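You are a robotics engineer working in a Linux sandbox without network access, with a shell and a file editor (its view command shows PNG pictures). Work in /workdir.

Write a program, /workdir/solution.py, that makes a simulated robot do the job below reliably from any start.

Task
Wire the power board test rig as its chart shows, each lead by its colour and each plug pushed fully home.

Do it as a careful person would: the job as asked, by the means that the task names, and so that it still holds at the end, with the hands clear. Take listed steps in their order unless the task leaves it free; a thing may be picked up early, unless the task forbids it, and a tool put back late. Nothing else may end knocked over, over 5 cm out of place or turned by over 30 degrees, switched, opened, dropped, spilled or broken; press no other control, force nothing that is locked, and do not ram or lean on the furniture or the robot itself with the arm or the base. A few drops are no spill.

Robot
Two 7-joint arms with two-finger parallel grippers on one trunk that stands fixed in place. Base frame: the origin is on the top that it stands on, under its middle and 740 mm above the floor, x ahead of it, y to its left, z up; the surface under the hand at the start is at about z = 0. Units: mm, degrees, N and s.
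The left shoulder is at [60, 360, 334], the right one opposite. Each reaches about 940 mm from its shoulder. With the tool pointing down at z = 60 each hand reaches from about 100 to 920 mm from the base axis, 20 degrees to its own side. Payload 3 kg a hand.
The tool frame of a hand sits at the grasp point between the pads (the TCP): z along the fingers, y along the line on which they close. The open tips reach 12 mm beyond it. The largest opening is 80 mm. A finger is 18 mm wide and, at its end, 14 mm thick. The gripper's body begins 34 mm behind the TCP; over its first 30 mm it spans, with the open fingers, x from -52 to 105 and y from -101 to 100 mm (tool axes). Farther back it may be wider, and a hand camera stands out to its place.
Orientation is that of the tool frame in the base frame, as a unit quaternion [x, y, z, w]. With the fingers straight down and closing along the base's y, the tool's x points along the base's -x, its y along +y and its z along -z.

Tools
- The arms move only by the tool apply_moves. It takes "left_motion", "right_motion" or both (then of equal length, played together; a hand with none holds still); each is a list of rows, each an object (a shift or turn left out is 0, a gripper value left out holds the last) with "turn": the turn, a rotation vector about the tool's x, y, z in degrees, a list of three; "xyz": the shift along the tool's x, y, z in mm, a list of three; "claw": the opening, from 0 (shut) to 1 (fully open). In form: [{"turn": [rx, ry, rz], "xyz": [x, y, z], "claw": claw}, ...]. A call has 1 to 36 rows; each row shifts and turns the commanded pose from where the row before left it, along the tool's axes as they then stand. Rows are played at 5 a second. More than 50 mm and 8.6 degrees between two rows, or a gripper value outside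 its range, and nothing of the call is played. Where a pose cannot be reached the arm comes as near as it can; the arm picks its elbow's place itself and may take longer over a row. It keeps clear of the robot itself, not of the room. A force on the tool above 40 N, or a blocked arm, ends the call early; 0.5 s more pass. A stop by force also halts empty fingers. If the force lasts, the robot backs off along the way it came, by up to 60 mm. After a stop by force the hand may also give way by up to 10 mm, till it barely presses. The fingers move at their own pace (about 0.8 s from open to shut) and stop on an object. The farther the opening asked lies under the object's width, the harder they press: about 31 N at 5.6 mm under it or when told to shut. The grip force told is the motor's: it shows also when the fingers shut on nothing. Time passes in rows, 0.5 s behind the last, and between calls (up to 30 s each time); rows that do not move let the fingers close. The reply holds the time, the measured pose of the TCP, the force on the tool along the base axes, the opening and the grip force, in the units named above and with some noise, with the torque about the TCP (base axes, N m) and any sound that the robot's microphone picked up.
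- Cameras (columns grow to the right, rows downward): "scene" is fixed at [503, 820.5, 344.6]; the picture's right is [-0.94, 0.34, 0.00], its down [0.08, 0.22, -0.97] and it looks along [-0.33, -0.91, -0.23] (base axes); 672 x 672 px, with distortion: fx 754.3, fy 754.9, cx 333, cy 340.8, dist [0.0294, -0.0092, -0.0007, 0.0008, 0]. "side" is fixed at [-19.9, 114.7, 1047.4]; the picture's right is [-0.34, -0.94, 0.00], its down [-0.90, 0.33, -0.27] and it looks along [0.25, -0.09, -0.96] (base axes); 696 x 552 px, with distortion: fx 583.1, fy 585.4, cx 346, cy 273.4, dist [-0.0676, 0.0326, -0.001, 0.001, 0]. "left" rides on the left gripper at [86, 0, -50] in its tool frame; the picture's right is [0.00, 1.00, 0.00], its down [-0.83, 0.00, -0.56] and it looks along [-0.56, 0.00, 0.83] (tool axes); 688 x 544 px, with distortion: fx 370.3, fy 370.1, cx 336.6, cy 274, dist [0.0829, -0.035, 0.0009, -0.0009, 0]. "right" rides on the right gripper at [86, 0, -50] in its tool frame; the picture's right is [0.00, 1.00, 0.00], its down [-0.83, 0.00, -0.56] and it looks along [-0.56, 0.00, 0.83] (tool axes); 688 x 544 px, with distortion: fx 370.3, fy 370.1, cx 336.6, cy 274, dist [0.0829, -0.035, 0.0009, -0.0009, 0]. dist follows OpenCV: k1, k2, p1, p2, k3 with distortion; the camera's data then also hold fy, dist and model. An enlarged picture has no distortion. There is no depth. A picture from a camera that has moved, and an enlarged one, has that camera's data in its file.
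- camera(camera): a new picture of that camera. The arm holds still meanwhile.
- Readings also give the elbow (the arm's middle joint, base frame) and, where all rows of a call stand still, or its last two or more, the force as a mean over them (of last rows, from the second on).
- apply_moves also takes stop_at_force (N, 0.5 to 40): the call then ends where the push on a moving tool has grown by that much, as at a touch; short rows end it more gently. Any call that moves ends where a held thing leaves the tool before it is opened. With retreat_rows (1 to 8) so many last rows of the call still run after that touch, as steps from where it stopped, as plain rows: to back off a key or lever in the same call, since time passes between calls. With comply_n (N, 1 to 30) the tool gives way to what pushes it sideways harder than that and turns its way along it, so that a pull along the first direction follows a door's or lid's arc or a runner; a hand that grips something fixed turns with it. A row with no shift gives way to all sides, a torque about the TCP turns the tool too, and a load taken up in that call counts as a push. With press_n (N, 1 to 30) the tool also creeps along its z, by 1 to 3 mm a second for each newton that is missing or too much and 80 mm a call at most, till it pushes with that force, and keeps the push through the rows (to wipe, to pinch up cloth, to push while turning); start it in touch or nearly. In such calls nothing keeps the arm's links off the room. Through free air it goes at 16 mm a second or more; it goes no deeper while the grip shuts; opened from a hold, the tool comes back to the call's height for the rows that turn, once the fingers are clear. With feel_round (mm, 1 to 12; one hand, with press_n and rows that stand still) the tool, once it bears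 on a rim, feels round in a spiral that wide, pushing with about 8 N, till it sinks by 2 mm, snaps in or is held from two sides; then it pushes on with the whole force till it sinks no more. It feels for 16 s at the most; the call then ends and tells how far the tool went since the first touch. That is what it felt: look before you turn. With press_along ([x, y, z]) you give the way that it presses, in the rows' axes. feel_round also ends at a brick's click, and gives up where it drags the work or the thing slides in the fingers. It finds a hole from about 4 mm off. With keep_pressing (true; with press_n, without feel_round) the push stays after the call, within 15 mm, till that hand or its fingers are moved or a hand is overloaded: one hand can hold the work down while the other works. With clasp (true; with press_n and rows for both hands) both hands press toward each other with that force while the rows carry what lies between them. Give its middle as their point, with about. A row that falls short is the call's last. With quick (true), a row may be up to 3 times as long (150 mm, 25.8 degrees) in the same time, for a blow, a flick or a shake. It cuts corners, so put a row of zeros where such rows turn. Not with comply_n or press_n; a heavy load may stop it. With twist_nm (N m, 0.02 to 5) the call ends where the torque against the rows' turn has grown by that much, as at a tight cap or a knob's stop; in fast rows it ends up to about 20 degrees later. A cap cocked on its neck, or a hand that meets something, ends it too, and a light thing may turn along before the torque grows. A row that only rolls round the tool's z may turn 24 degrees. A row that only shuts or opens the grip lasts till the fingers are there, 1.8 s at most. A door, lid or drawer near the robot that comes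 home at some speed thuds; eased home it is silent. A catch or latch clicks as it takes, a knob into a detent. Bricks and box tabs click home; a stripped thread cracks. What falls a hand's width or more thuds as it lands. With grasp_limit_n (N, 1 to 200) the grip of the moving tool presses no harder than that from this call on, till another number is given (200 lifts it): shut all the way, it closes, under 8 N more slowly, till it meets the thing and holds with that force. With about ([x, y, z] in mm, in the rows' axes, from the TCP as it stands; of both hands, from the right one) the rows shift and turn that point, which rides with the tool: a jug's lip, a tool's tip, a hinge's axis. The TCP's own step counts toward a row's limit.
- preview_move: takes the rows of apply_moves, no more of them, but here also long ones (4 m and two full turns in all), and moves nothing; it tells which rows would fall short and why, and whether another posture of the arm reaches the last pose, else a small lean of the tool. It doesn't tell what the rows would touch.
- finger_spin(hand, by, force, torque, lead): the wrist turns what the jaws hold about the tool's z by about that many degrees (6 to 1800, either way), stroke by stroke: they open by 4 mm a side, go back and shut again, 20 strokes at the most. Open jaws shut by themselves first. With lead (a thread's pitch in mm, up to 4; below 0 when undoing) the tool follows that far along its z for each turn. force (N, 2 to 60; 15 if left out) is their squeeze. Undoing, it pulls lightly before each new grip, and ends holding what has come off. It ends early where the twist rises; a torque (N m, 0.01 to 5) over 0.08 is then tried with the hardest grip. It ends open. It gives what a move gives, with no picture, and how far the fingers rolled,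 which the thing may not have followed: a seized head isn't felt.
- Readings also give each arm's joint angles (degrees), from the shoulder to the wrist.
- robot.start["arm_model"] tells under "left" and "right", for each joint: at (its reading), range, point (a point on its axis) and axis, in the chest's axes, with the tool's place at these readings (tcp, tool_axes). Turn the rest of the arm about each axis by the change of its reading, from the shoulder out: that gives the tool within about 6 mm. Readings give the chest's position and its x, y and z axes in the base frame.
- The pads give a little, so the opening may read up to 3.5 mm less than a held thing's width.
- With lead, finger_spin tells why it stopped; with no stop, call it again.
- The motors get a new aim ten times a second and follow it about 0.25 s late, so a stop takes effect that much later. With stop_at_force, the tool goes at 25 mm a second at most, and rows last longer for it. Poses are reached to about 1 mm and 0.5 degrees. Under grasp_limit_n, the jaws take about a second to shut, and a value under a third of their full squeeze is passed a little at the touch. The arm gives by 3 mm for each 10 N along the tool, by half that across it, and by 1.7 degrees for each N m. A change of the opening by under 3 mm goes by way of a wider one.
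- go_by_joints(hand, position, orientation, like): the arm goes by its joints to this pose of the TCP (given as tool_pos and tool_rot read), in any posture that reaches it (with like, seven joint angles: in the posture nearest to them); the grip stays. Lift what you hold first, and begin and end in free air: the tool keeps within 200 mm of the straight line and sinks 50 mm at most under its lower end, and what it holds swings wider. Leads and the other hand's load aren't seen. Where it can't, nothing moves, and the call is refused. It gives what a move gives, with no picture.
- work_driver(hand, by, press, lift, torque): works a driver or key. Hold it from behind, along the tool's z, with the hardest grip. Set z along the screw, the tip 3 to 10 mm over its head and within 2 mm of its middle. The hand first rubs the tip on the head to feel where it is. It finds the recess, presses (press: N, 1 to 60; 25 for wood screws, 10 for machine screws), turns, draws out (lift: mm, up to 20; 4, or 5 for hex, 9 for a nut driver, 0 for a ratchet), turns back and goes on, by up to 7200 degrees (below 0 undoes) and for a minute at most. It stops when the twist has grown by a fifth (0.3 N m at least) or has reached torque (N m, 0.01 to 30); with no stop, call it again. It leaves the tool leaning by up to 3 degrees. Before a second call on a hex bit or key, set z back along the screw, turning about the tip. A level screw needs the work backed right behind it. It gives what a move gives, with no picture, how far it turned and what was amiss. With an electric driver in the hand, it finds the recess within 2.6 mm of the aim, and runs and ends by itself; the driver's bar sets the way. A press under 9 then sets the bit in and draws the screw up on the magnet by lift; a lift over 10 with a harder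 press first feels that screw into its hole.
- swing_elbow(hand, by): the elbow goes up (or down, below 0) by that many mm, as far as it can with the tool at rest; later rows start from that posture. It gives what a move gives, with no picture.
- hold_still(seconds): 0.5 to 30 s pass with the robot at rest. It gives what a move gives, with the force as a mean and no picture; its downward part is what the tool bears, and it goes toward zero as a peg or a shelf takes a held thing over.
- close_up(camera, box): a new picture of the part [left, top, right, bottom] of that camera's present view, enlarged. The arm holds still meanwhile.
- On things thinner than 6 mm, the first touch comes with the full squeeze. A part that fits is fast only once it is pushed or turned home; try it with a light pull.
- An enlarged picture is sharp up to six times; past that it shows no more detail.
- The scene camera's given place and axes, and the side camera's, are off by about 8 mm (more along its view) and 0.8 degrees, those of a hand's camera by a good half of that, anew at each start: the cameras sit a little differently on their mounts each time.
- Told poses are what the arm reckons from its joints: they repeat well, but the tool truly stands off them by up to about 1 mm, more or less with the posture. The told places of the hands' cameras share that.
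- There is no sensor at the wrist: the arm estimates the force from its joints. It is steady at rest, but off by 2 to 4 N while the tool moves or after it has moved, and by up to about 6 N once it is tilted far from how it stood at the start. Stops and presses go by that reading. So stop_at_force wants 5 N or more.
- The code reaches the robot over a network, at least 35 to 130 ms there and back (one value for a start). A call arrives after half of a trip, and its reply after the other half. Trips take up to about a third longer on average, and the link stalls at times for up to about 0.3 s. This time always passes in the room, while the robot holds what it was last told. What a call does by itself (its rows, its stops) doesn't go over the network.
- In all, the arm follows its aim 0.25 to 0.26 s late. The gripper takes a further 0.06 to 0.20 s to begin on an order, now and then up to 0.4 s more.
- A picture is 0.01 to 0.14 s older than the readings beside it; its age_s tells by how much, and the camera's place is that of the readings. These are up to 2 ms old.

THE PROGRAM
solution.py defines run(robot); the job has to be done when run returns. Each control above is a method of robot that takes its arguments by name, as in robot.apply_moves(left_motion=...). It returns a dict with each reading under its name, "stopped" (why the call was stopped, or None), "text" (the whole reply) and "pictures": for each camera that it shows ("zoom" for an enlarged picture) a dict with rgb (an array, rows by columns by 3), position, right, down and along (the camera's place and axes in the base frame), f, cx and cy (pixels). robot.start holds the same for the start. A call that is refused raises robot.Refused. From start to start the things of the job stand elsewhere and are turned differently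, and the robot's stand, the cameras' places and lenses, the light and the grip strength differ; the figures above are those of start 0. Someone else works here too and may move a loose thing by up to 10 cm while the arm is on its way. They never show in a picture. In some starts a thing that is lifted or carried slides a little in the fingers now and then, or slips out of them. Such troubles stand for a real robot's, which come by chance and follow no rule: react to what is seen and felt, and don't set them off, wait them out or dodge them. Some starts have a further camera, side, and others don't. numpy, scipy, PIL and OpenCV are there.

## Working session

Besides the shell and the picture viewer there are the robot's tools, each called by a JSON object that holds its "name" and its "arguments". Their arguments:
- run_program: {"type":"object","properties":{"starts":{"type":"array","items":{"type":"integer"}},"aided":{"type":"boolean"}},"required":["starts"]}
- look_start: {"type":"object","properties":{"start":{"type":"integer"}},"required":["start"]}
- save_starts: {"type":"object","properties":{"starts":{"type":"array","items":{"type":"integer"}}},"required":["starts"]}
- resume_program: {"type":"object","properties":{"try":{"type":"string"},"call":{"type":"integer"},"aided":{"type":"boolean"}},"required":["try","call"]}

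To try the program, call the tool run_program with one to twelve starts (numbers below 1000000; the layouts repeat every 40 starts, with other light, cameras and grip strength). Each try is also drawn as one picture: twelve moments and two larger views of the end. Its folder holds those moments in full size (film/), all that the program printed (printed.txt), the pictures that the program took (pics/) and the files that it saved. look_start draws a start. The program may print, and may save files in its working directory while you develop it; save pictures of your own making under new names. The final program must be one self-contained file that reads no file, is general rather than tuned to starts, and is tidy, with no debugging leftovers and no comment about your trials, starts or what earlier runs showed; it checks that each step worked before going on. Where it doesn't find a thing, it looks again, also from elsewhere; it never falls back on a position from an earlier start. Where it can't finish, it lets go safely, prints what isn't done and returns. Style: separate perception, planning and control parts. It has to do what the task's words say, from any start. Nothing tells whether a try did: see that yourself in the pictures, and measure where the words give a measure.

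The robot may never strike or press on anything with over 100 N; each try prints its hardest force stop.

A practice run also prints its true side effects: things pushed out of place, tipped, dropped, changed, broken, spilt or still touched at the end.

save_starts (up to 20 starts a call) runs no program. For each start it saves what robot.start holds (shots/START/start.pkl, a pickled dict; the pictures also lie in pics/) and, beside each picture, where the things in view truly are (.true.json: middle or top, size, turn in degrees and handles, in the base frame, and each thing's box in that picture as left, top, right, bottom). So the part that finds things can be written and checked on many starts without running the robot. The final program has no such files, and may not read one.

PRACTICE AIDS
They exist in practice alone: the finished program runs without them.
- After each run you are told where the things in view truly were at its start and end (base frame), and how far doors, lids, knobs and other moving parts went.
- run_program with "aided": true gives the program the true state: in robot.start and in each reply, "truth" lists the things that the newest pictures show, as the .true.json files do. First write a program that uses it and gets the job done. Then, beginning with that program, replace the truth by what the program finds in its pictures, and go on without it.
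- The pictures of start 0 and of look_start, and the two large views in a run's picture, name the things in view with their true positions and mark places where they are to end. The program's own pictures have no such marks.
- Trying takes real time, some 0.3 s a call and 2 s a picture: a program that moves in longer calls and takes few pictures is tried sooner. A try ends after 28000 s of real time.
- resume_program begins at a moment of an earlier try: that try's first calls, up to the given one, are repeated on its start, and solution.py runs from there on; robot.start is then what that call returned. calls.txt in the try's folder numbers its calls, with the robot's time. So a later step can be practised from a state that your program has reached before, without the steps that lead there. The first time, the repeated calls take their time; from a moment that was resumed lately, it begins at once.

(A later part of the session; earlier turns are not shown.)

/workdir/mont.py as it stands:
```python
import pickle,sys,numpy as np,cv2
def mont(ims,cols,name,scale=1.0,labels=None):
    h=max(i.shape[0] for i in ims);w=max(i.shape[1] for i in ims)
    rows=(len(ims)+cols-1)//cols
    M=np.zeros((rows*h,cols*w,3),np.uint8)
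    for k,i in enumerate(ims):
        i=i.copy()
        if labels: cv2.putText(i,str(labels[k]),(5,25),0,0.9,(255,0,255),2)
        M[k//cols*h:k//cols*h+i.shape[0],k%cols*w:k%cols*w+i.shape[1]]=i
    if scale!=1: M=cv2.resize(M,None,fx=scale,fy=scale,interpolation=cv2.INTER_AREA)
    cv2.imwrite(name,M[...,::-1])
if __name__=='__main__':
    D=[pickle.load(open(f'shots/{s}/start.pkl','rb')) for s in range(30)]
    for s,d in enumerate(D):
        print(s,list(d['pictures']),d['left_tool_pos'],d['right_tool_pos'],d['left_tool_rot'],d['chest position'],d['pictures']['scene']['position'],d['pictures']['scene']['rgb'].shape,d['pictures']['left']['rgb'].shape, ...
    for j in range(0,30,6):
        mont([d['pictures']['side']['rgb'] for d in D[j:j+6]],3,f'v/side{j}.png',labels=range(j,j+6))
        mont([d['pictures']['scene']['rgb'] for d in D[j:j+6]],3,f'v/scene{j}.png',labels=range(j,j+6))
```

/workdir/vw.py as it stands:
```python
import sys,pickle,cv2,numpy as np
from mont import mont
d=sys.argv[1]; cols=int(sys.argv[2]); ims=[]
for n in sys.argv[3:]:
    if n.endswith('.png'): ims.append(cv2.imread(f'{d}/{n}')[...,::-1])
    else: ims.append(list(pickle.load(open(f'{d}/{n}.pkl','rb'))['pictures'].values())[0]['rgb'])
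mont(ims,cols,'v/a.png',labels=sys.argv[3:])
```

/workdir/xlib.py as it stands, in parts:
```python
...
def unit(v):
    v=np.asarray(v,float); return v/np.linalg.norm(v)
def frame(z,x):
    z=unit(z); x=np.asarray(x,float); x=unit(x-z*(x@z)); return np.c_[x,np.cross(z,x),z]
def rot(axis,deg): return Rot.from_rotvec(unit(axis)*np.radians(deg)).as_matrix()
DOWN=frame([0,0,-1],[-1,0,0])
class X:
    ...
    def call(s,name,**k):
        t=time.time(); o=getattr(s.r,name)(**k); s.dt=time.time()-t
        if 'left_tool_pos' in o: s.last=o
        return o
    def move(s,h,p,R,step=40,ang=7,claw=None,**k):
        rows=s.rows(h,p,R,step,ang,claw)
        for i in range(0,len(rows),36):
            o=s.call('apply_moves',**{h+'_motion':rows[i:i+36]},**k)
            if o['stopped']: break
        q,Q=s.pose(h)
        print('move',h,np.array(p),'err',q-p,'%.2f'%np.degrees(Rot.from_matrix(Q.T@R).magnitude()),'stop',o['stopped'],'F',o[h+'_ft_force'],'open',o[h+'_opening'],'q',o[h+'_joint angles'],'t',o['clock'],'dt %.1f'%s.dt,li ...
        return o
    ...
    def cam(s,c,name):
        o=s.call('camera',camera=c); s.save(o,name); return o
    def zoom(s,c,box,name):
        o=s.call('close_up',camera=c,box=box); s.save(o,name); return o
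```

View /workdir/v/a.png

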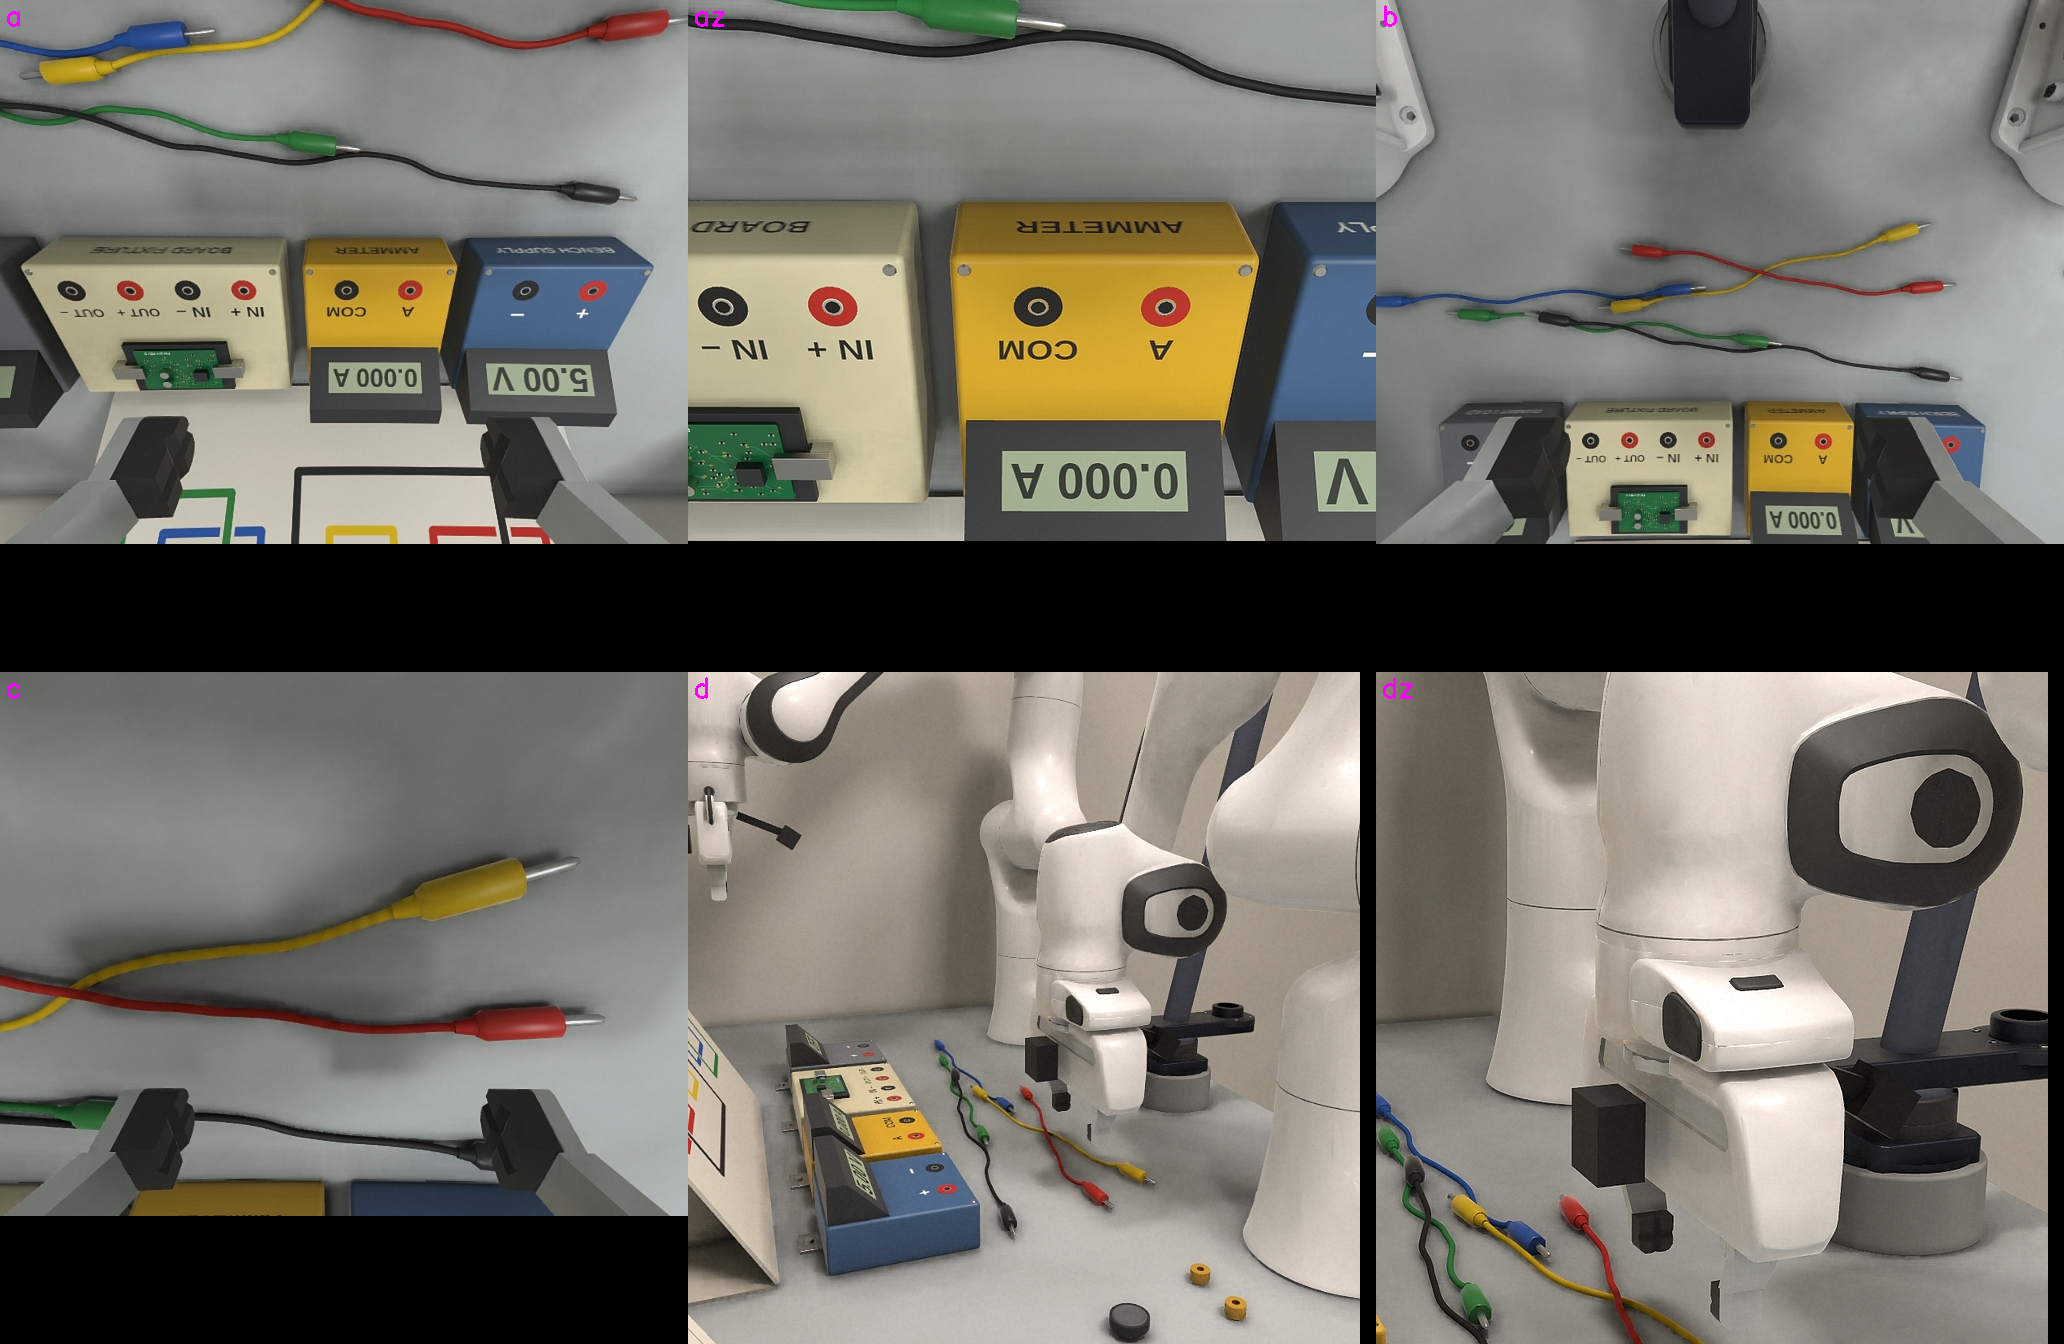

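```bash
cd /workdir; cat > geo.py <<'E'
import numpy as np, cv2, pickle
np.set_printoptions(precision=2, suppress=True, linewidth=160)
def pic(path):
    return list(pickle.load(open(path,'rb'))['pictures'].values())[0]
def KD(p):
    return np.array([[p['f'],0,p['cx']],[0,p.get('fy',p['f']),p['cy']],[0,0,1.]]), np.array(p.get('dist',np.zeros(5)),float)
def ray(p,uv):
    K,D=KD(p); n=cv2.undistortPoints(np.array(uv,float).reshape(-1,1,2),K,D).reshape(-1,2)
    d=np.c_[n,np.ones(len(n))]@np.array([p['right'],p['down'],p['along']])
    return d/np.linalg.norm(d,axis=1,keepdims=True)
def onz(p,uv,z):
    d=ray(p,uv); o=np.array(p['position']); return o+d*((z-o[2])/d[:,2:3])
def proj(p,P):
    K,D=KD(p); c=(np.array(P,float).reshape(-1,3)-p['position'])@np.array([p['right'],p['down'],p['along']]).T
    return cv2.projectPoints(c,np.zeros(3),np.zeros(3),K,D)[0].reshape(-1,2)
def tri(obs):
    A=np.zeros((3,3));b=np.zeros(3)
    for p,uv in obs:
        d=ray(p,uv)[0]; M=np.eye(3)-np.outer(d,d); A+=M; b+=M@p['position']
    P=np.linalg.solve(A,b); return P,[float(np.linalg.norm(proj(p,P)[0]-uv).round(1)) for p,uv in obs]
E
python3 - <<'E'
from geo import *
r='runs/003_start0/'
a,b,d=pic(r+'a.pkl'),pic(r+'b.pkl'),pic(r+'d.pkl')
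for n,u,v in [('S+',(592,291),(1950-1376,444)),('A',(410,290),(1823-1376,441)),('COM',(346,290),(1778-1376,441)),('IN+',(244,290),(1706-1376,440)),('IN-',(187,290),(1668-1376,440)),('OUT+',(130,290),(1629-1376,440)),('OUT-',(71,290),(1590-1376,440))]:
    print(n,tri([(a,u),(b,v)]))
print(onz(a,[(525,291)],45))
print('front foot',onz(a,[(60,237),(284,238),(307,238),(443,238),(466,238),(612,237)],0))
print('pole', tri([(b,(1712-1376,125)),(d,(1140-688,1025-672))]))
print(onz(b,[(1653-1376,50),(1770-1376,50)],30))
print('bases',onz(b,[(55,130),(1993-1376,135)],0))
E
cat > e1.py <<'E'
def run(robot):
    x=X(robot)
    x.move('right',[400,-100,260],DOWN,claw=0.2)
    # left camera looks level at the right hand
    def look(cpos,along,up=(0,0,1)):
        al=unit(along); dn=-np.array(up,float); dn=unit(dn-al*(dn@al)); ri=np.cross(dn,al)
        C=np.c_[ri,dn,al]; Ct=np.c_[[0,1,0],unit([-0.8265,0,-0.563]),unit([-0.563,0,0.8265])]
        R=C@Ct.T; return np.array(cpos)-R@np.array([86,0,-50]),R
    p,R=look([400,230,300],[0,-1,0],up=(0,0,-1))
    o=x.call('go_by_joints',hand='left',position=p.tolist(),orientation=Rot.from_matrix(R).as_quat().tolist()); print(o['text'],x.dt)
    x.cam('left','a')
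    x.zoom('left',[200,120,480,340],'az')
    x.move('right',[400,-100,260],rot([0,0,1],90)@DOWN,claw=0.2)
    x.zoom('left',[200,120,480,340],'bz')
    x.zoom('left',[280,270,395,360],'cz')
    x.zoom('right',[230,372,446,543],'dz')
    x.move('right',[400,-100,260],rot([0,0,1],90)@DOWN,claw=1)
    x.call('hold_still',seconds=1)
    x.zoom('right',[90,400,240,530],'ez')
    o=x.call('preview_move',right_motion=[{'xyz':[300,0,0]},{'xyz':[0,-300,0]},{'xyz':[0,600,0]}]); print(o,x.dt)
E
cat xlib.py e1.py > solution.py
```

```text
S+ (array([363.06, 226.56,  50.51]), [0.0, 0.0])
A (array([367.97, 110.13,  43.13]), [0.2, 0.2])
COM (array([367.99,  65.76,  43.64]), [0.3, 0.3])
IN+ (array([368.07,  -5.16,  43.03]), [0.0, 0.0])
IN- (array([365.69, -42.31,  46.26]), [0.2, 0.2])
OUT+ (array([366.56, -80.66,  44.63]), [0.1, 0.1])
OUT- (array([ 366.01, -118.39,   44.87]), [0.1, 0.1])
[[367.34 187.48  45.  ]]
front foot [[ 350.46 -145.76    0.  ]
 [ 350.54   18.88    0.  ]
 [ 350.51   36.46    0.  ]
 [ 350.71  140.39   -0.  ]
 [ 350.8   157.7     0.  ]
 [ 350.6   264.2     0.  ]]
pole (array([ 69.91,   7.54, 106.96]), [25.5, 13.2])
[[  8.98 -50.36  30.  ]
 [  8.74  49.87  30.  ]]
bases [[  70.58 -266.1     0.  ]
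 [  73.89  267.42    0.  ]]
```

{"name": "run_program", "arguments": {"starts": [0]}}

```text
start 0: the program ran to its end; ended at 13 s after 12 calls; force stops 0; side effects: none; picture: runs/004_start0/film.png
truly, at the start (base frame, mm): red test lead middle [198.0, 75.0, 4.0]; red banana plug middle [209.0, 224.0, 6.0], turned 2.0 degrees; red banana plug middle [173.0, -74.0, 6.0], turned -10.0 degrees; yellow test lead middle [198.0, 51.0, 2.0]; yellow banana plug middle [152.0, 195.0, 6.0], turned 13.0 degrees; yellow banana plug middle [232.0, -97.0, 6.0], turned 2.0 degrees; black test lead middle [277.0, 34.0, 3.0]; black banana plug middle [304.0, 239.0, 6.0], turned -11.0 degrees; black banana plug middle [243.0, -170.0, 9.0], turned 170.0 degrees; blue test lead middle [222.0, -181.0, 2.0]; blue banana plug middle [213.0, -30.0, 6.0], turned 1.0 degrees; blue banana plug middle [226.0, -333.0, 6.0], turned -4.0 degrees; green test lead middle [254.0, -99.0, 2.0]; green banana plug middle [269.0, 52.0, 6.0], turned -13.0 degrees; green banana plug middle [240.0, -250.0, 6.0], turned -13.0 degrees; wiring chart middle [596.0, 57.0, 133.0], turned -90.0 degrees
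truly, at the end (base frame, mm): red test lead middle [198.0, 75.0, 4.0]; red banana plug middle [209.0, 224.0, 6.0], turned 2.0 degrees; red banana plug middle [173.0, -74.0, 6.0], turned -10.0 degrees; yellow test lead middle [198.0, 51.0, 2.0]; yellow banana plug middle [152.0, 195.0, 6.0], turned 13.0 degrees; yellow banana plug middle [232.0, -97.0, 6.0], turned 2.0 degrees; black test lead middle [277.0, 34.0, 3.0]; black banana plug middle [304.0, 239.0, 6.0], turned -11.0 degrees; black banana plug middle [243.0, -170.0, 9.0], turned 170.0 degrees; blue test lead middle [222.0, -181.0, 2.0]; blue banana plug middle [213.0, -30.0, 6.0], turned 1.0 degrees; blue banana plug middle [226.0, -333.0, 6.0], turned -4.0 degrees; green test lead middle [254.0, -99.0, 2.0]; green banana plug middle [269.0, 52.0, 6.0], turned -13.0 degrees; green banana plug middle [240.0, -250.0, 6.0], turned -13.0 degrees; wiring chart middle [596.0, 57.0, 133.0], turned -90.0 degrees
move right [ 400 -100  260] err [ 0.2  0.  -0.3] 0.16 stop None F [-0.4, -0.9, 0.7] open 15.9 q [16.9, -15.9, 20.5, 146.6, 7.2, 48.5, 32.0] t 2.0 dt 2.3 []
clock: 5.6
left_tool_pos: [400.3, 140.4, 342.7]
left_tool_rot: [0.625, 0.626, -0.33, 0.33]
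left_ft_force: [-1.8, 0.4, 1.2]
left_torque: [0.07, -0.06, 0.18]
left_opening: 80.0
left_grip_force: 0.0
left_joint angles: [40.4, -33.8, -22.7, 157.8, 57.3, 48.4, -108.9]
left_elbow: [-5.0, 457.1, 638.9]
right_tool_pos: [400.2, -100.0, 259.7]
right_tool_rot: [0.001, 1.0, 0.0, 0.001]
right_ft_force: [-0.8, -0.3, 1.0]
right_torque: [0.13, -0.1, 0.08]
right_opening: 15.9
right_grip_force: 0.0
right_joint angles: [16.9, -15.9, 20.4, 146.5, 7.3, 48.5, 31.9]
right_elbow: [40.2, -336.1, 659.0]
chest position: [-0.1, 0.1, 334.1]
chest axes: [[1.0, 0.0, 0.0], [0.0, 1.0, 0.0], [0.0, 0.0, 1.0]] 3.0713703632354736
move right [ 400 -100  260] err [ 0.3  0.2 -0.4] 0.23 stop None F [-0.1, 0.3, -0.1] open 15.9 q [28.2, -15.0, 9.1, 146.5, 3.2, 48.4, -55.2] t 9.2 dt 2.5 []
move right [ 400 -100  260] err [0.5 0.3 0.5] 0.23 stop None F [-0.7, 0.5, 0.4] open 80.0 q [28.2, -15.1, 9.1, 146.5, 3.2, 48.5, -55.2] t 10.9 dt 1.6 []
{'stopped': None, 'text': "right hand would fall short: row 3 (row 3: the arm would meet the robot's body; short by 180.0 mm and 0.0 degrees; no clear posture reaches the last pose from here)", 'right hand would fall short': "row 3 (row 3: the arm would meet the robot's body; short by 180.0 mm and 0.0 degrees; no clear posture reaches the last pose from here)", 'pictures': {}} 1.0744352340698242
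```

```bash
cd /workdir; python3 vw.py runs/004_start0 3 az bz cz dz ez; python3 - <<'E'
from geo import *
for n in 'az bz cz dz ez'.split():
    p=pic(f'runs/004_start0/{n}.pkl'); print(n,{k:(v if k!='rgb' else v.shape) for k,v in p.items()})
E
```

```text
az {'position': array([400.9, 230.8, 300.5]), 'right': array([1., 0., 0.]), 'down': array([-0., -0.,  1.]), 'along': array([ 0., -1., -0.]), 'f': 919.5, 'cx': 335.4, 'cy': 377.9, 'age_s': 0.069, 'rgb': (541, 688, 3)}
bz {'position': array([401. , 230.8, 300.5]), 'right': array([1., 0., 0.]), 'down': array([-0., -0.,  1.]), 'along': array([ 0., -1., -0.]), 'f': 919.5, 'cx': 335.4, 'cy': 377.9, 'age_s': 0.099, 'rgb': (541, 688, 3)}
cz {'position': array([401. , 230.8, 300.5]), 'right': array([1., 0., 0.]), 'down': array([-0., -0.,  1.]), 'along': array([ 0., -1., -0.]), 'f': 2219.6, 'cx': 338.2, 'cy': 26.0, 'age_s': 0.082, 'rgb': (541, 688, 3)}
dz {'position': array([ 400.2, -186.1,  310.5]), 'right': array([-1., -0.,  0.]), 'down': array([-0.  ,  0.83,  0.56]), 'along': array([-0.  ,  0.56, -0.83]), 'f': 1194.0, 'cx': 339.2, 'cy': -304.9, 'age_s': 0.09, 'rgb': (541, 688, 3)}
ez {'position': array([ 400.2, -186.1,  311.4]), 'right': array([-1., -0.,  0.]), 'down': array([-0.  ,  0.83,  0.56]), 'along': array([-0.  ,  0.56, -0.83]), 'f': 1593.8, 'cx': 1056.7, 'cy': -523.4, 'age_s': 0.092, 'rgb': (541, 688, 3)}
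```

View /workdir/v/a.png

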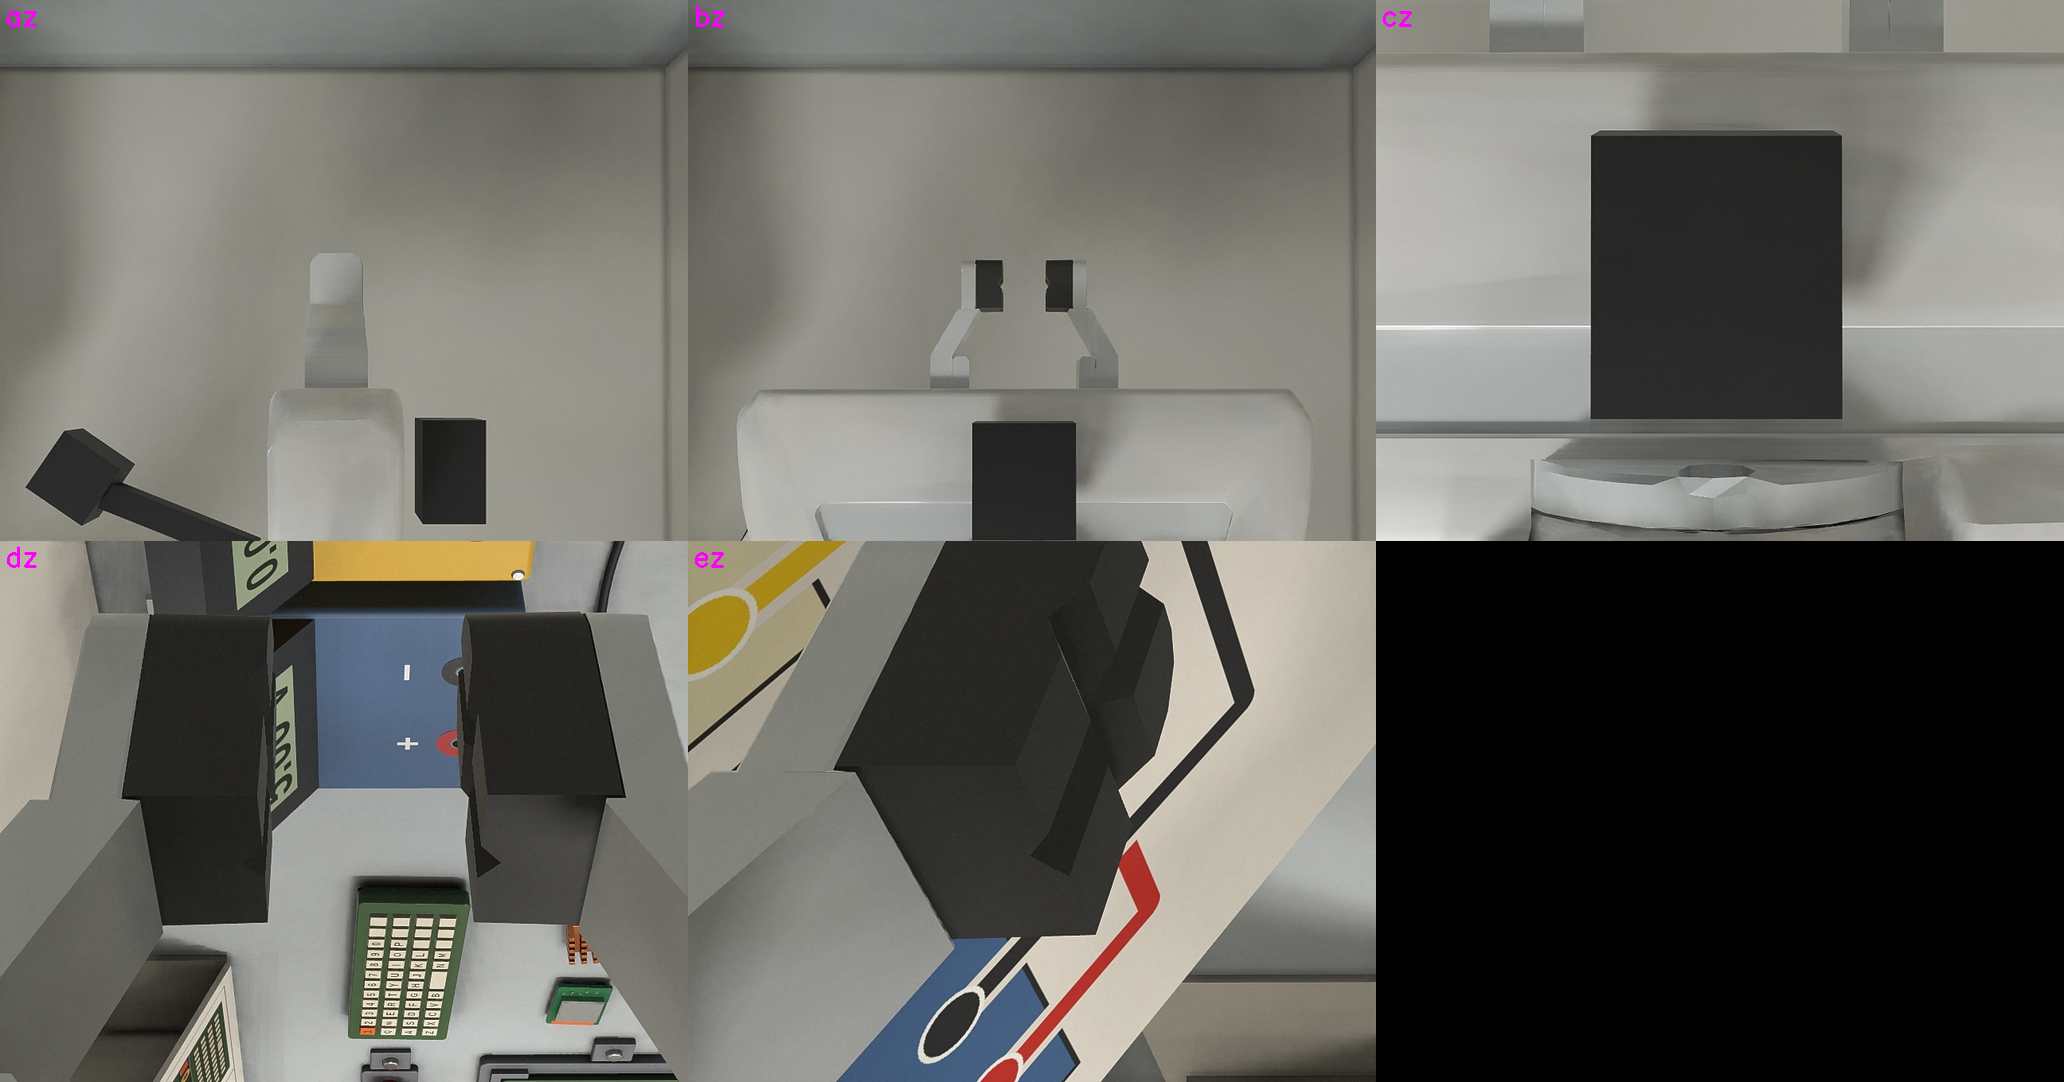

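```bash
cd /workdir; cat > kin.py <<'E'
class Arm:
    def __init__(s,model,chest):
        s.q0=np.array(model['at']); s.lim=np.array(model['range'])
        s.pt=np.array(model['point'])+chest; ax=np.array(model['axis']); s.ax=ax/np.linalg.norm(ax,axis=1,keepdims=True)
        s.tcp=np.array(model['tcp'])+chest; s.R=Rot.from_matrix(np.array(model['tool_axes']).T).as_matrix()
        s.K=np.array([np.cross(np.eye(3),a) for a in s.ax]); s.K2=s.K@s.K
    def fk(s,q):
        q=np.atleast_2d(q); n=len(q); d=np.radians(q-s.q0)
        R=np.tile(np.eye(3),(n,1,1)); t=np.zeros((n,3)); P=[];A=[]
        for j in range(7):
            P.append(R@s.pt[j]+t); A.append(R@s.ax[j])
            R=R@(np.eye(3)+np.sin(d[:,j])[:,None,None]*s.K[j]+(1-np.cos(d[:,j]))[:,None,None]*s.K2[j])
            t=P[-1]-R@s.pt[j]
        return R@s.tcp+t,R@s.R,np.stack(P,1),np.stack(A,1)
    def ik(s,q,p,R,it=30,W=None,L=300.):
        q=np.array(np.atleast_2d(q),float)
        for _ in range(it):
            t,Q,P,A=s.fk(q)
            e=np.c_[(p-t)/L,Rot.from_matrix(R@Q.transpose(0,2,1)).as_rotvec()]
            J=np.concatenate([np.cross(A,t[:,None]-P)/L,A],2)
            dq=(J@np.linalg.solve(J.transpose(0,2,1)@J+1e-4*np.eye(6),e[...,None]))[...,0]
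            dq*=np.minimum(1,0.4/np.maximum(np.abs(dq).max(1,keepdims=True),1e-9))
            q=np.clip(q+np.degrees(dq),s.lim[:,0],s.lim[:,1])
        return q,np.linalg.norm(e,axis=1)*L
    def margin(s,q): return np.minimum(q-s.lim[:,0],s.lim[:,1]-q).min(-1)
E
cat > t.py <<'E'
exec(open('xlib.py').read()); exec(open('kin.py').read())
st=pickle.load(open('shots/0/start.pkl','rb'))
A={h:Arm(st['arm_model'][h],np.array(st['chest position'])) for h in ('left','right')}
L=A['left']
print(L.fk([[16.5, -42.9, 13.9, 161.2, 10.7, 61.2, 21.6],[-31.7, -9.8, 109.6, 173.2, 71.8, 10.3, 6.5],[40.4, -33.8, -22.7, 157.8, 57.3, 48.4, -108.9]])[0])
def path(a,q,p1,R1,n=20):
    p0,R0=[v[0] for v in a.fk(q)[:2]]; rv=Rot.from_matrix(R0.T@R1).as_rotvec()
    for i in range(1,n+1): q,e=a.ik(q,p0+(np.array(p1)-p0)*i/n,R0@Rot.from_rotvec(rv*i/n).as_matrix(),3)
    return q
q=path(L,L.q0,[330,200,300],DOWN); print(q,[16.5, -42.9, 13.9, 161.2, 10.7, 61.2, 21.6])
q=path(L,q,[300,60,200],DOWN); print(q,[21.0, -17.7, 32.7, 157.1, 14.9, 39.1, 40.8])
q=path(L,q,[200,0,300],rot([0,1,0],25)@DOWN); print(q,[29.7, -21.3, 27.7, 142.2, 30.7, 74.7, 41.7])
q=path(L,q,[200,150,60],DOWN); print(q,[-31.7, -9.8, 109.6, 173.2, 71.8, 10.3, 6.5])
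R=A['right']
q=path(R,R.q0,[400,-100,260],DOWN); print(q,[16.9, -15.9, 20.5, 146.6, 7.2, 48.5, 32.0])
q=path(R,q,[400,-100,260],rot([0,0,1],90)@DOWN); print(q,[28.2, -15.0, 9.1, 146.5, 3.2, 48.4, -55.2])
rng=np.random.default_rng(0)
def best(a,p,Rr):
    q,e=a.ik(rng.uniform(a.lim[:,0],a.lim[:,1],(200,7))*0.7,np.array(p,float),Rr,50)
    q=q[(e<1)&(np.abs(q[:,0])<90)]
    if not len(q): return None
    m=a.margin(q); return m.max().round(),q[m.argmax()].round()
INS=frame([1,0,-1],[-1,0,-1])
for y in (230,110,0,-120,-250):
    print('ins',y,best(L,[360,y,60],INS),best(R,[360,y,60],INS))
for pp,d in (([209,224],[0,1]),([150,150],[0,1]),([200,50],[0,1]),([170,-74],[0,-1]),([226,-333],[0,-1]),([170,0],[-1,0]),([170,150],[-1,0])):
    d=np.r_[d,0]; Rr=frame(d+[0,0,-1],d+[0,0,1])
    print('pick',pp,d,best(L,[*pp,15],Rr),best(R,[*pp,15],Rr))
E
time python3 t.py
```

```text
[[330.17 200.81 299.88]
 [198.41 148.87  59.74]
 [400.28 140.84 342.65]]
[[ 16.59 -42.79  13.92 161.09  10.73  61.28  21.68]] [16.5, -42.9, 13.9, 161.2, 10.7, 61.2, 21.6]
[[ 21.01 -17.69  32.47 157.24  15.09  38.8   40.36]] [21.0, -17.7, 32.7, 157.1, 14.9, 39.1, 40.8]
[[ 29.54 -20.76  27.87 141.85  30.85  74.88  41.55]] [29.7, -21.3, 27.7, 142.2, 30.7, 74.7, 41.7]
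[[ 24.96  -1.06  40.91 174.    27.64   1.62  38.22]] [-31.7, -9.8, 109.6, 173.2, 71.8, 10.3, 6.5]
[[ 16.95 -15.88  20.44 146.51   7.32  48.66  31.83]] [16.9, -15.9, 20.5, 146.6, 7.2, 48.5, 32.0]
[[ 28.27 -15.1    9.14 146.58   3.18  48.38 -55.01]] [28.2, -15.0, 9.1, 146.5, 3.2, 48.4, -55.2]
ins 230 (np.float64(10.0), array([-28., -82., 132., 164., 151.,  30., -31.])) (np.float64(34.0), array([-59., -65., 126., 110.,   7.,  20.,  84.]))
ins 110 (np.float64(26.0), array([-39., -70., 125., 148., 135.,  10., -29.])) (np.float64(38.0), array([-51., -61., 124., 133.,  20.,   5.,  72.]))
ins 0 (np.float64(33.0), array([-44., -66., 128., 139.,  92.,   2.,  10.])) (np.float64(30.0), array([-41., -69., 126., 139.,  94.,   6.,  11.]))
ins -120 (np.float64(39.0), array([-51., -60., 123., 132.,  15.,   6.,  76.])) (np.float64(22.0), array([-41., -67., 125., 148., 142.,   9., -39.]))
ins -250 (np.float64(30.0), array([-63., -63., 128., 105.,  -1.,  22.,  89.])) (np.float64(8.0), array([ -85.,  -15.,  119.,  166., -155.,   32., -167.]))
pick [209, 224] [0 1 0] (np.float64(19.0), array([-31.,  70.,  67., 155., -80., 101.,  29.])) (np.float64(21.0), array([-58., -52., 137., 120., 143.,  38.,  56.]))
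pick [150, 150] [0 1 0] (np.float64(27.0), array([-10.,  68.,  66., 147., -68.,  93.,  37.])) (np.float64(11.0), array([-35., -55., 126., 136., 153.,  45.,  61.]))
pick [200, 50] [0 1 0] (np.float64(44.0), array([ 11.,  55.,  57., 130., -53.,  84.,  23.])) (np.float64(13.0), array([-71., -30., 145., 148., 151.,  45.,  25.]))
pick [170, -74] [ 0 -1  0] (np.float64(9.0), array([-46., -40., 132., 147., 155.,  47.,  41.])) (np.float64(38.0), array([ 10.,  54.,  58., 136., -53.,  82.,  27.]))
pick [226, -333] [ 0 -1  0] (np.float64(34.0), array([ 83.,  53.,  -3.,  90., 130.,  11.,  44.])) (np.float64(7.0), array([-52.,  55.,  64., 167., -91.,  93.,  18.]))
pick [170, 0] [-1  0  0] (np.float64(39.0), array([-55., -59., 117., 135.,  84.,  95.,  -0.])) (np.float64(39.0), array([-58., -55., 120., 135.,  81.,  91.,   0.]))
pick [170, 150] [-1  0  0] (np.float64(21.0), array([-47., -75., 111., 153.,  87., 110., -20.])) (np.float64(59.0), array([ 65.,  40.,   2., 114.,  48.,  59.,  29.]))
real	0m1.803s
user	0m1.672s
sys	0m0.127s
```

```bash
cd /workdir; cat >> xlib.py <<'E'
def look(cpos,target,up=(0,0,1)):
    al=unit(np.array(target,float)-cpos); dn=-np.array(up,float); dn=unit(dn-al*(dn@al)); ri=np.cross(dn,al)
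    C=np.c_[ri,dn,al]; Ct=np.c_[[0,1,0],unit([-0.8265,0,-0.563]),unit([-0.563,0,0.8265])]
    R=C@Ct.T; return np.array(cpos)-R@np.array([86,0,-50]),R
def goj(x,h,p,R,like=None):
    k={} if like is None else {'like':[float(v) for v in like]}
    o=x.call('go_by_joints',hand=h,position=[float(v) for v in p],orientation=Rot.from_matrix(R).as_quat().tolist(),**k)
    print('goj',h,np.array(o[h+'_tool_pos'])-p,o[h+'_joint angles'],o['stopped'],o['clock'],'dt %.1f'%x.dt); return o
def plugs(o,c): return [t for t in o['truth'] if c in t['name']] if isinstance(o['truth'],list) else [t for t in o['truth']['things'] if c in t['name']]
E
cat > t.py <<'E'
exec(open('xlib.py').read()); exec(open('kin.py').read())
st=pickle.load(open('shots/0/start.pkl','rb'))
A={h:Arm(st['arm_model'][h],np.array(st['chest position'])) for h in ('left','right')}
L=A['left']
def path(a,q,p1,R1,n=20):
    p0,R0=[v[0] for v in a.fk(q)[:2]]; rv=Rot.from_matrix(R0.T@R1).as_rotvec(); m=99
    for i in range(1,n+1): q,e=a.ik(q,p0+(np.array(p1)-p0)*i/n,R0@Rot.from_rotvec(rv*i/n).as_matrix(),3); m=min(m,a.margin(q)[0])
    print(q,m,e)
    return q
d=unit([-3,28,0]); Rr=frame(d+[0,0,-1],d+[0,0,1]); INS=frame([1,0,-1],[-1,0,-1])
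q,e=L.ik([-31,70,67,155,-80,101,29],np.array([209,215,100]),Rr); print(q,e)
q=path(L,q,[209,215,15],Rr)
q=path(L,q,[280,130,130],Rr)
q=path(L,q,[366,110,110],INS)
q=path(L,q,[366,110,60],INS)
print(pickle.load(open('runs/003_start0/c.pkl','rb'))['truth'])
from geo import *
c=pic('runs/003_start0/c.pkl')
print(onz(c,[(606,1019-672),(564,1022-672),(482,1025-672),(455,1026-672),(520,1008-672),(520,1039-672),(300,1012-672),(300,1023-672)],5.5))
E
python3 t.py
```

```text
[[-39.19  66.52  83.54 156.78 -63.57 105.24  29.66]] [0.]
[[-30.5   69.75  66.47 152.5  -75.97  99.07  32.11]] 17.33691978990055 [0.]
[[-26.47  66.02  84.32 137.68 -59.54 110.38  23.56]] 21.973381415489257 [0.]
[[ -51.16   65.78   82.69  164.71 -131.29   86.47  119.  ]] 0.0 [23.43]
[[ -49.01   77.57   70.04  162.96 -145.83   93.52  119.  ]] 0.0 [2.92]
[{'name': 'red test lead', 'centre': [198.0, 75.0, 4.0], 'corners': [[176.0, -46.0, 6.0], [176.0, -46.0, 6.0], [212.0, 196.0, 6.0], [212.0, 196.0, 6.0]], 'top_z': 6.0}, {'name': 'red banana plug', 'centre': [209.0, 224.0, 6.0], 'size': [11.0, 11.0, 46.0], 'yaw': 2.0, 'tilt': 90, 'foot_top_z': [0.0, 11.0]}, {'name': 'red banana plug', 'centre': [173.0, -74.0, 6.0], 'size': [11.0, 11.0, 46.0], 'yaw': -10.0, 'tilt': 90, 'foot_top_z': [0.0, 11.0]}, {'name': 'yellow test lead', 'centre': [198.0, 51.0, 2.0], 'corners': [[161.0, 168.0, 6.0], [229.0, -68.0, 6.0], [229.0, -68.0, 6.0], [161.0, 168.0, 6.0]], 'top_z': 6.0}, {'name': 'yellow banana plug', 'centre': [152.0, 195.0, 6.0], 'size': [11.0, 11.0, 46.0], 'yaw': 13.0, 'tilt': 90, 'foot_top_z': [0.0, 11.0]}, {'name': 'yellow banana plug', 'centre': [232.0, -97.0, 6.0], 'size': [11.0, 11.0, 46.0], 'yaw': 2.0, 'tilt': 90, 'foot_top_z': [0.0, 11.0]}, {'name': 'black test lead', 'centre': [277.0, 34.0, 3.0], 'corners':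 [[249.0, -141.0, 9.0], [249.0, -141.0, 9.0], [300.0, 211.0, 6.0], [300.0, 211.0, 6.0]], 'top_z': 9.0}, {'name': 'black banana plug', 'centre': [304.0, 239.0, 6.0], 'size': [11.0, 11.0, 46.0], 'yaw': -11.0, 'tilt': 90, 'foot_top_z': [0.0, 11.0]}, {'name': 'black banana plug', 'centre': [243.0, -170.0, 9.0], 'size': [11.0, 11.0, 46.0], 'yaw': 170.0, 'tilt': 90, 'foot_top_z': [3.0, 15.0]}, {'name': 'blue test lead', 'centre': [222.0, -181.0, 2.0], 'corners': [[216.0, -58.0, 6.0], [225.0, -304.0, 6.0], [225.0, -304.0, 6.0], [216.0, -58.0, 6.0]], 'top_z': 6.0}, {'name': 'blue banana plug', 'centre': [213.0, -30.0, 6.0], 'size': [11.0, 11.0, 46.0], 'yaw': 1.0, 'tilt': 90, 'foot_top_z': [0.0, 12.0]}, {'name': 'blue banana plug', 'centre': [226.0, -333.0, 6.0], 'size': [11.0, 11.0, 46.0], 'yaw': -4.0, 'tilt': 90, 'foot_top_z': [0.0, 11.0]}, {'name': 'green test lead', 'centre': [254.0, -99.0, 2.0], 'corners': [[242.0, -221.0, 6.0], [242.0, -221.0, 6.0], [266.0, 23.0, 6.0], [266.0, 23.0, 6.0]], 'top_z': 6.0}, {'name': 'green banana plug', 'centre': [269.0, 52.0, 6.0], 'size': [11.0, 11.0, 46.0], 'yaw': -13.0, 'tilt': 90, 'foot_top_z': [0.0, 11.0]}, {'name': 'green banana plug', 'centre': [240.0, -250.0, 6.0], 'size': [11.0, 11.0, 46.0], 'yaw': -13.0, 'tilt': 90, 'foot_top_z': [0.0, 12.0]}, {'name': 'brass thumb nut', 'centre': [192.0, 365.0, 6.0], 'size': [15.0, 15.0, 11.0], 'yaw': -90.0, 'tilt': 0, 'foot_top_z': [0.0, 11.0]}]
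[[216.32 249.62   5.5 ]
 [218.23 234.98   5.5 ]
 [220.54 204.76   5.5 ]
 [221.29 194.47   5.5 ]
 [211.33 216.86   5.5 ]
 [227.99 221.14   5.5 ]
 [214.29 133.52   5.5 ]
 [220.21 133.2    5.5 ]]
```

```bash
cd /workdir; cat > t.py <<'E'
exec(open('xlib.py').read()); exec(open('kin.py').read())
st=pickle.load(open('shots/0/start.pkl','rb'))
A={h:Arm(st['arm_model'][h],np.array(st['chest position'])) for h in ('left','right')}
def path(a,q,p1,R1,n=20):
    p0,R0=[v[:,] for v in a.fk(q)[:2]]; rv=Rot.from_matrix(R0[0].T@R1).as_rotvec(); m=np.full(len(q),99.)
    for i in range(1,n+1): q,e=a.ik(q,p0[0]+(np.array(p1)-p0[0])*i/n,R0[0]@Rot.from_rotvec(rv*i/n).as_matrix(),3); m=np.minimum(m,a.margin(q)-e)
    return q,m
rng=np.random.default_rng(0)
for P,d,S in (([209,219],[-3,28,0],[366,110]),([209,219],[-3,28,0],[366,226]),([200,-74],[0,-1,0],[366,110]),([200,-74],[0,-1,0],[366,-5]),([170,100],[-1,0,0],[366,110])):
  d=unit(d); Rr=frame(d+[0,0,-1],d+[0,0,1])
  for h,a in A.items():
    q0,e=a.ik(rng.uniform(a.lim[:,0],a.lim[:,1],(200,7))*0.7,np.array([*P,100]),Rr,50); q0=q0[(e<1)&(np.abs(q0[:,0])<100)]
    q1,m1=path(a,q0,[*P,15],Rr,5); q1,m2=path(a,q1,[*P,130],Rr,5)
    for yaw in (-40,-20,0,20,40):
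        INS=rot([0,0,1],yaw)@frame([1,0,-1],[-1,0,-1])
        q,m3=path(a,q1,[*S,110],INS); q,m4=path(a,q,[*S,60],INS,3)
        m=np.min([m1,m2,m3,m4],0); i=m.argmax(); print(P,S,h,yaw,m[i].round(),q0[i].round(),q[i].round())
E
python3 t.py
```

```text
[209, 219] [366, 110] left -40 3.0 [-18. -66. 102. 161.  47.  78. -65.] [-38. -70. 117. 160. 161.  49. -89.]
[209, 219] [366, 110] left -20 6.0 [-18. -66. 102. 161.  47.  78. -65.] [-28. -84. 122. 155. 151.  34. -48.]
[209, 219] [366, 110] left 0 8.0 [-18. -66. 102. 161.  47.  78. -65.] [-24. -89. 125. 153. 123.  29.  -3.]
[209, 219] [366, 110] left 20 10.0 [-20. -57. 101. 162.  41.  72. -60.] [-26. -89. 122. 151.  93.  33.  36.]
[209, 219] [366, 110] left 40 10.0 [-22. -45.  99. 163.  31.  65. -51.] [-30. -87. 116. 147.  70.  44.  63.]
[209, 219] [366, 110] right -40 25.0 [-53. -40. 129. 126. 128.  38.  60.] [-50. -74. 115. 113.  30.  51.  94.]
[209, 219] [366, 110] right -20 24.0 [-53. -40. 129. 126. 128.  38.  60.] [-44. -75. 116. 123.  39.  32.  74.]
[209, 219] [366, 110] right 0 27.0 [ 99.  28. -22. 123. 128.  25.  45.] [128.  60. -56. 133.  17.   4.  74.]
[209, 219] [366, 110] right 20 25.0 [-53. -40. 129. 126. 128.  38.  60.] [-48. -70. 125. 122. 116.   6. -28.]
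[209, 219] [366, 110] right 40 18.0 [ 99.  28. -22. 123. 128.  25.  45.] [131.  66. -59. 125. 146.  20. -78.]
[209, 219] [366, 226] left -40 -24.0 [-36.  23.  87. 162. -42.  72.   9.] [ -94.   72.   56.  163. -164.   30.   64.]
[209, 219] [366, 226] left -20 -22.0 [-60.   2. 117. 164. -23.  61.  -7.] [ -81.   54.   65.  169. -164.   48.  109.]
[209, 219] [366, 226] left 0 -10.0 [-20. -60. 101. 161.  43.  73. -61.] [-33. -80. 129. 162. 152.  28. -38.]
[209, 219] [366, 226] left 20 1.0 [-18. -68. 102. 161.  48.  79. -66.] [-25. -89. 132. 162. 118.  33.  16.]
[209, 219] [366, 226] left 40 6.0 [-19. -64. 102. 161.  45.  76. -64.] [-24. -93. 126. 160.  93.  46.  47.]
[209, 219] [366, 226] right -40 -28.0 [-57. -37. 133. 126. 128.  36.  57.] [-63. -79. 117.  83.  24.  66. 102.]
[209, 219] [366, 226] right -20 13.0 [ 99.  28. -22. 123. 128.  24.  45.] [118.  66. -54.  99.   7.  41.  97.]
[209, 219] [366, 226] right 0 27.0 [ 99.  28. -22. 123. 128.  24.  45.] [122.  66. -56. 110.  13.  19.  79.]
[209, 219] [366, 226] right 20 27.0 [ 99.  28. -22. 123. 128.  24.  45.] [118.  63. -49. 116.  26.  -2.  50.]
[209, 219] [366, 226] right 40 25.0 [-57. -37. 133. 126. 128.  36.  57.] [-54. -74. 123. 106. 122.  14. -49.]
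[200, -74] [366, 110] left -40 2.0 [-34. -29. 112. 151. 140.  41.  47.] [-31. -82. 120. 161. 162.  53. -75.]
[200, -74] [366, 110] left -20 13.0 [-34. -29. 112. 151. 140.  41.  47.] [-27. -85. 123. 156. 151.  35. -46.]
[200, -74] [366, 110] left 0 13.0 [-34. -29. 112. 151. 140.  41.  47.] [-34. -77. 125. 150. 129.  17. -18.]
[200, -74] [366, 110] left 20 13.0 [-34. -29. 112. 151. 140.  41.  47.] [-46. -59. 128. 155.  62.   1.  50.]
[200, -74] [366, 110] left 40 13.0 [-34. -29. 112. 151. 140.  41.  47.] [-41. -64. 119. 151.  42.  25.  80.]
[200, -74] [366, 110] right -40 23.0 [-51. -25. 125. 142.   6.  67. -26.] [-49. -76. 114. 112.  33.  52.  92.]
[200, -74] [366, 110] right -20 27.0 [-51. -25. 125. 142.   6.  67. -26.] [-46. -72. 117. 123.  34.  30.  78.]
[200, -74] [366, 110] right 0 30.0 [-44. -29. 119. 141.  11.  68. -30.] [-47. -69. 123. 129.  49.   9.  49.]
[200, -74] [366, 110] right 20 30.0 [-34. -43. 111. 141.  24.  72. -42.] [-51. -67. 127. 121. 119.   3. -34.]
[200, -74] [366, 110] right 40 22.0 [-28. -59. 106. 139.  37.  80. -53.] [-42. -77. 116. 127. 141.  27. -63.]
[200, -74] [366, -5] left -40 13.0 [-39. -25. 116. 150. 140.  38.  43.] [-32. -84. 116. 145. 151.  41. -65.]
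[200, -74] [366, -5] left -20 13.0 [-43. -22. 119. 150. 141.  36.  39.] [-35. -79. 119. 139. 136.  21. -39.]
[200, -74] [366, -5] left 0 13.0 [-43. -22. 119. 150. 141.  36.  39.] [-54. -55. 133. 144.  60. -10.  34.]
[200, -74] [366, -5] left 20 13.0 [-43. -22. 119. 150. 141.  36.  39.] [-43. -65. 120. 141.  38.  17.  72.]
[200, -74] [366, -5] left 40 13.0 [-43. -22. 119. 150. 141.  36.  39.] [-46. -65. 117. 134.  27.  37.  93.]
[200, -74] [366, -5] right -40 28.0 [-48. -26. 122. 142.   7.  68. -27.] [-42. -71. 115. 134.  38.  39.  86.]
[200, -74] [366, -5] right -20 24.0 [-40. -34. 115. 141.  16.  69. -35.] [-37. -74. 119. 140.  58.  23.  58.]
[200, -74] [366, -5] right 0 23.0 [-32. -49. 109. 140.  29.  75. -46.] [-37. -76. 123. 140.  99.  13.  10.]
[200, -74] [366, -5] right 20 21.0 [-29. -55. 107. 140.  34.  78. -50.] [-36. -78. 120. 140. 138.  21. -43.]
[200, -74] [366, -5] right 40 12.0 [-24. -74. 102. 138.  46.  89. -62.] [-31. -86. 116. 147. 152.  43. -63.]
[170, 100] [366, 110] left -40 3.0 [-45. -39.  99. 153.  65.  87.  -2.] [-38. -71. 117. 160. 161.  49. -89.]
[170, 100] [366, 110] left -20 10.0 [-45. -37. 100. 153.  64.  86.  -2.] [-29. -81. 122. 155. 152.  33. -51.]
[170, 100] [366, 110] left 0 11.0 [-45. -39.  99. 153.  65.  87.  -2.] [-29. -83. 125. 152. 125.  23.  -9.]
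[170, 100] [366, 110] left 20 14.0 [-45. -39.  99. 153.  65.  87.  -2.] [-28. -84. 122. 151.  90.  28.  35.]
[170, 100] [366, 110] left 40 15.0 [-50. -24. 103. 155.  57.  75.   3.] [-35. -77. 117. 148.  60.  35.  68.]
[170, 100] [366, 110] right -40 22.0 [-71. -34. 132. 125.  64.  80.  20.] [-49. -77. 113. 112.  34.  53.  91.]
[170, 100] [366, 110] right -20 29.0 [ 96.  28. -33. 126.  57.  72.  23.] [129.  63. -59. 124.  15.  26.  90.]
[170, 100] [366, 110] right 0 33.0 [ 89.  26. -26. 126.  55.  70.  25.] [127.  58. -57. 133.   7.   4.  82.]
[170, 100] [366, 110] right 20 30.0 [-64. -39. 125. 124.  68.  85.  18.] [-50. -69. 126. 121. 117.   4. -31.]
[170, 100] [366, 110] right 40 22.0 [-60. -43. 120. 124.  71.  88.  17.] [-43. -74. 117. 127. 142.  26. -66.]
```

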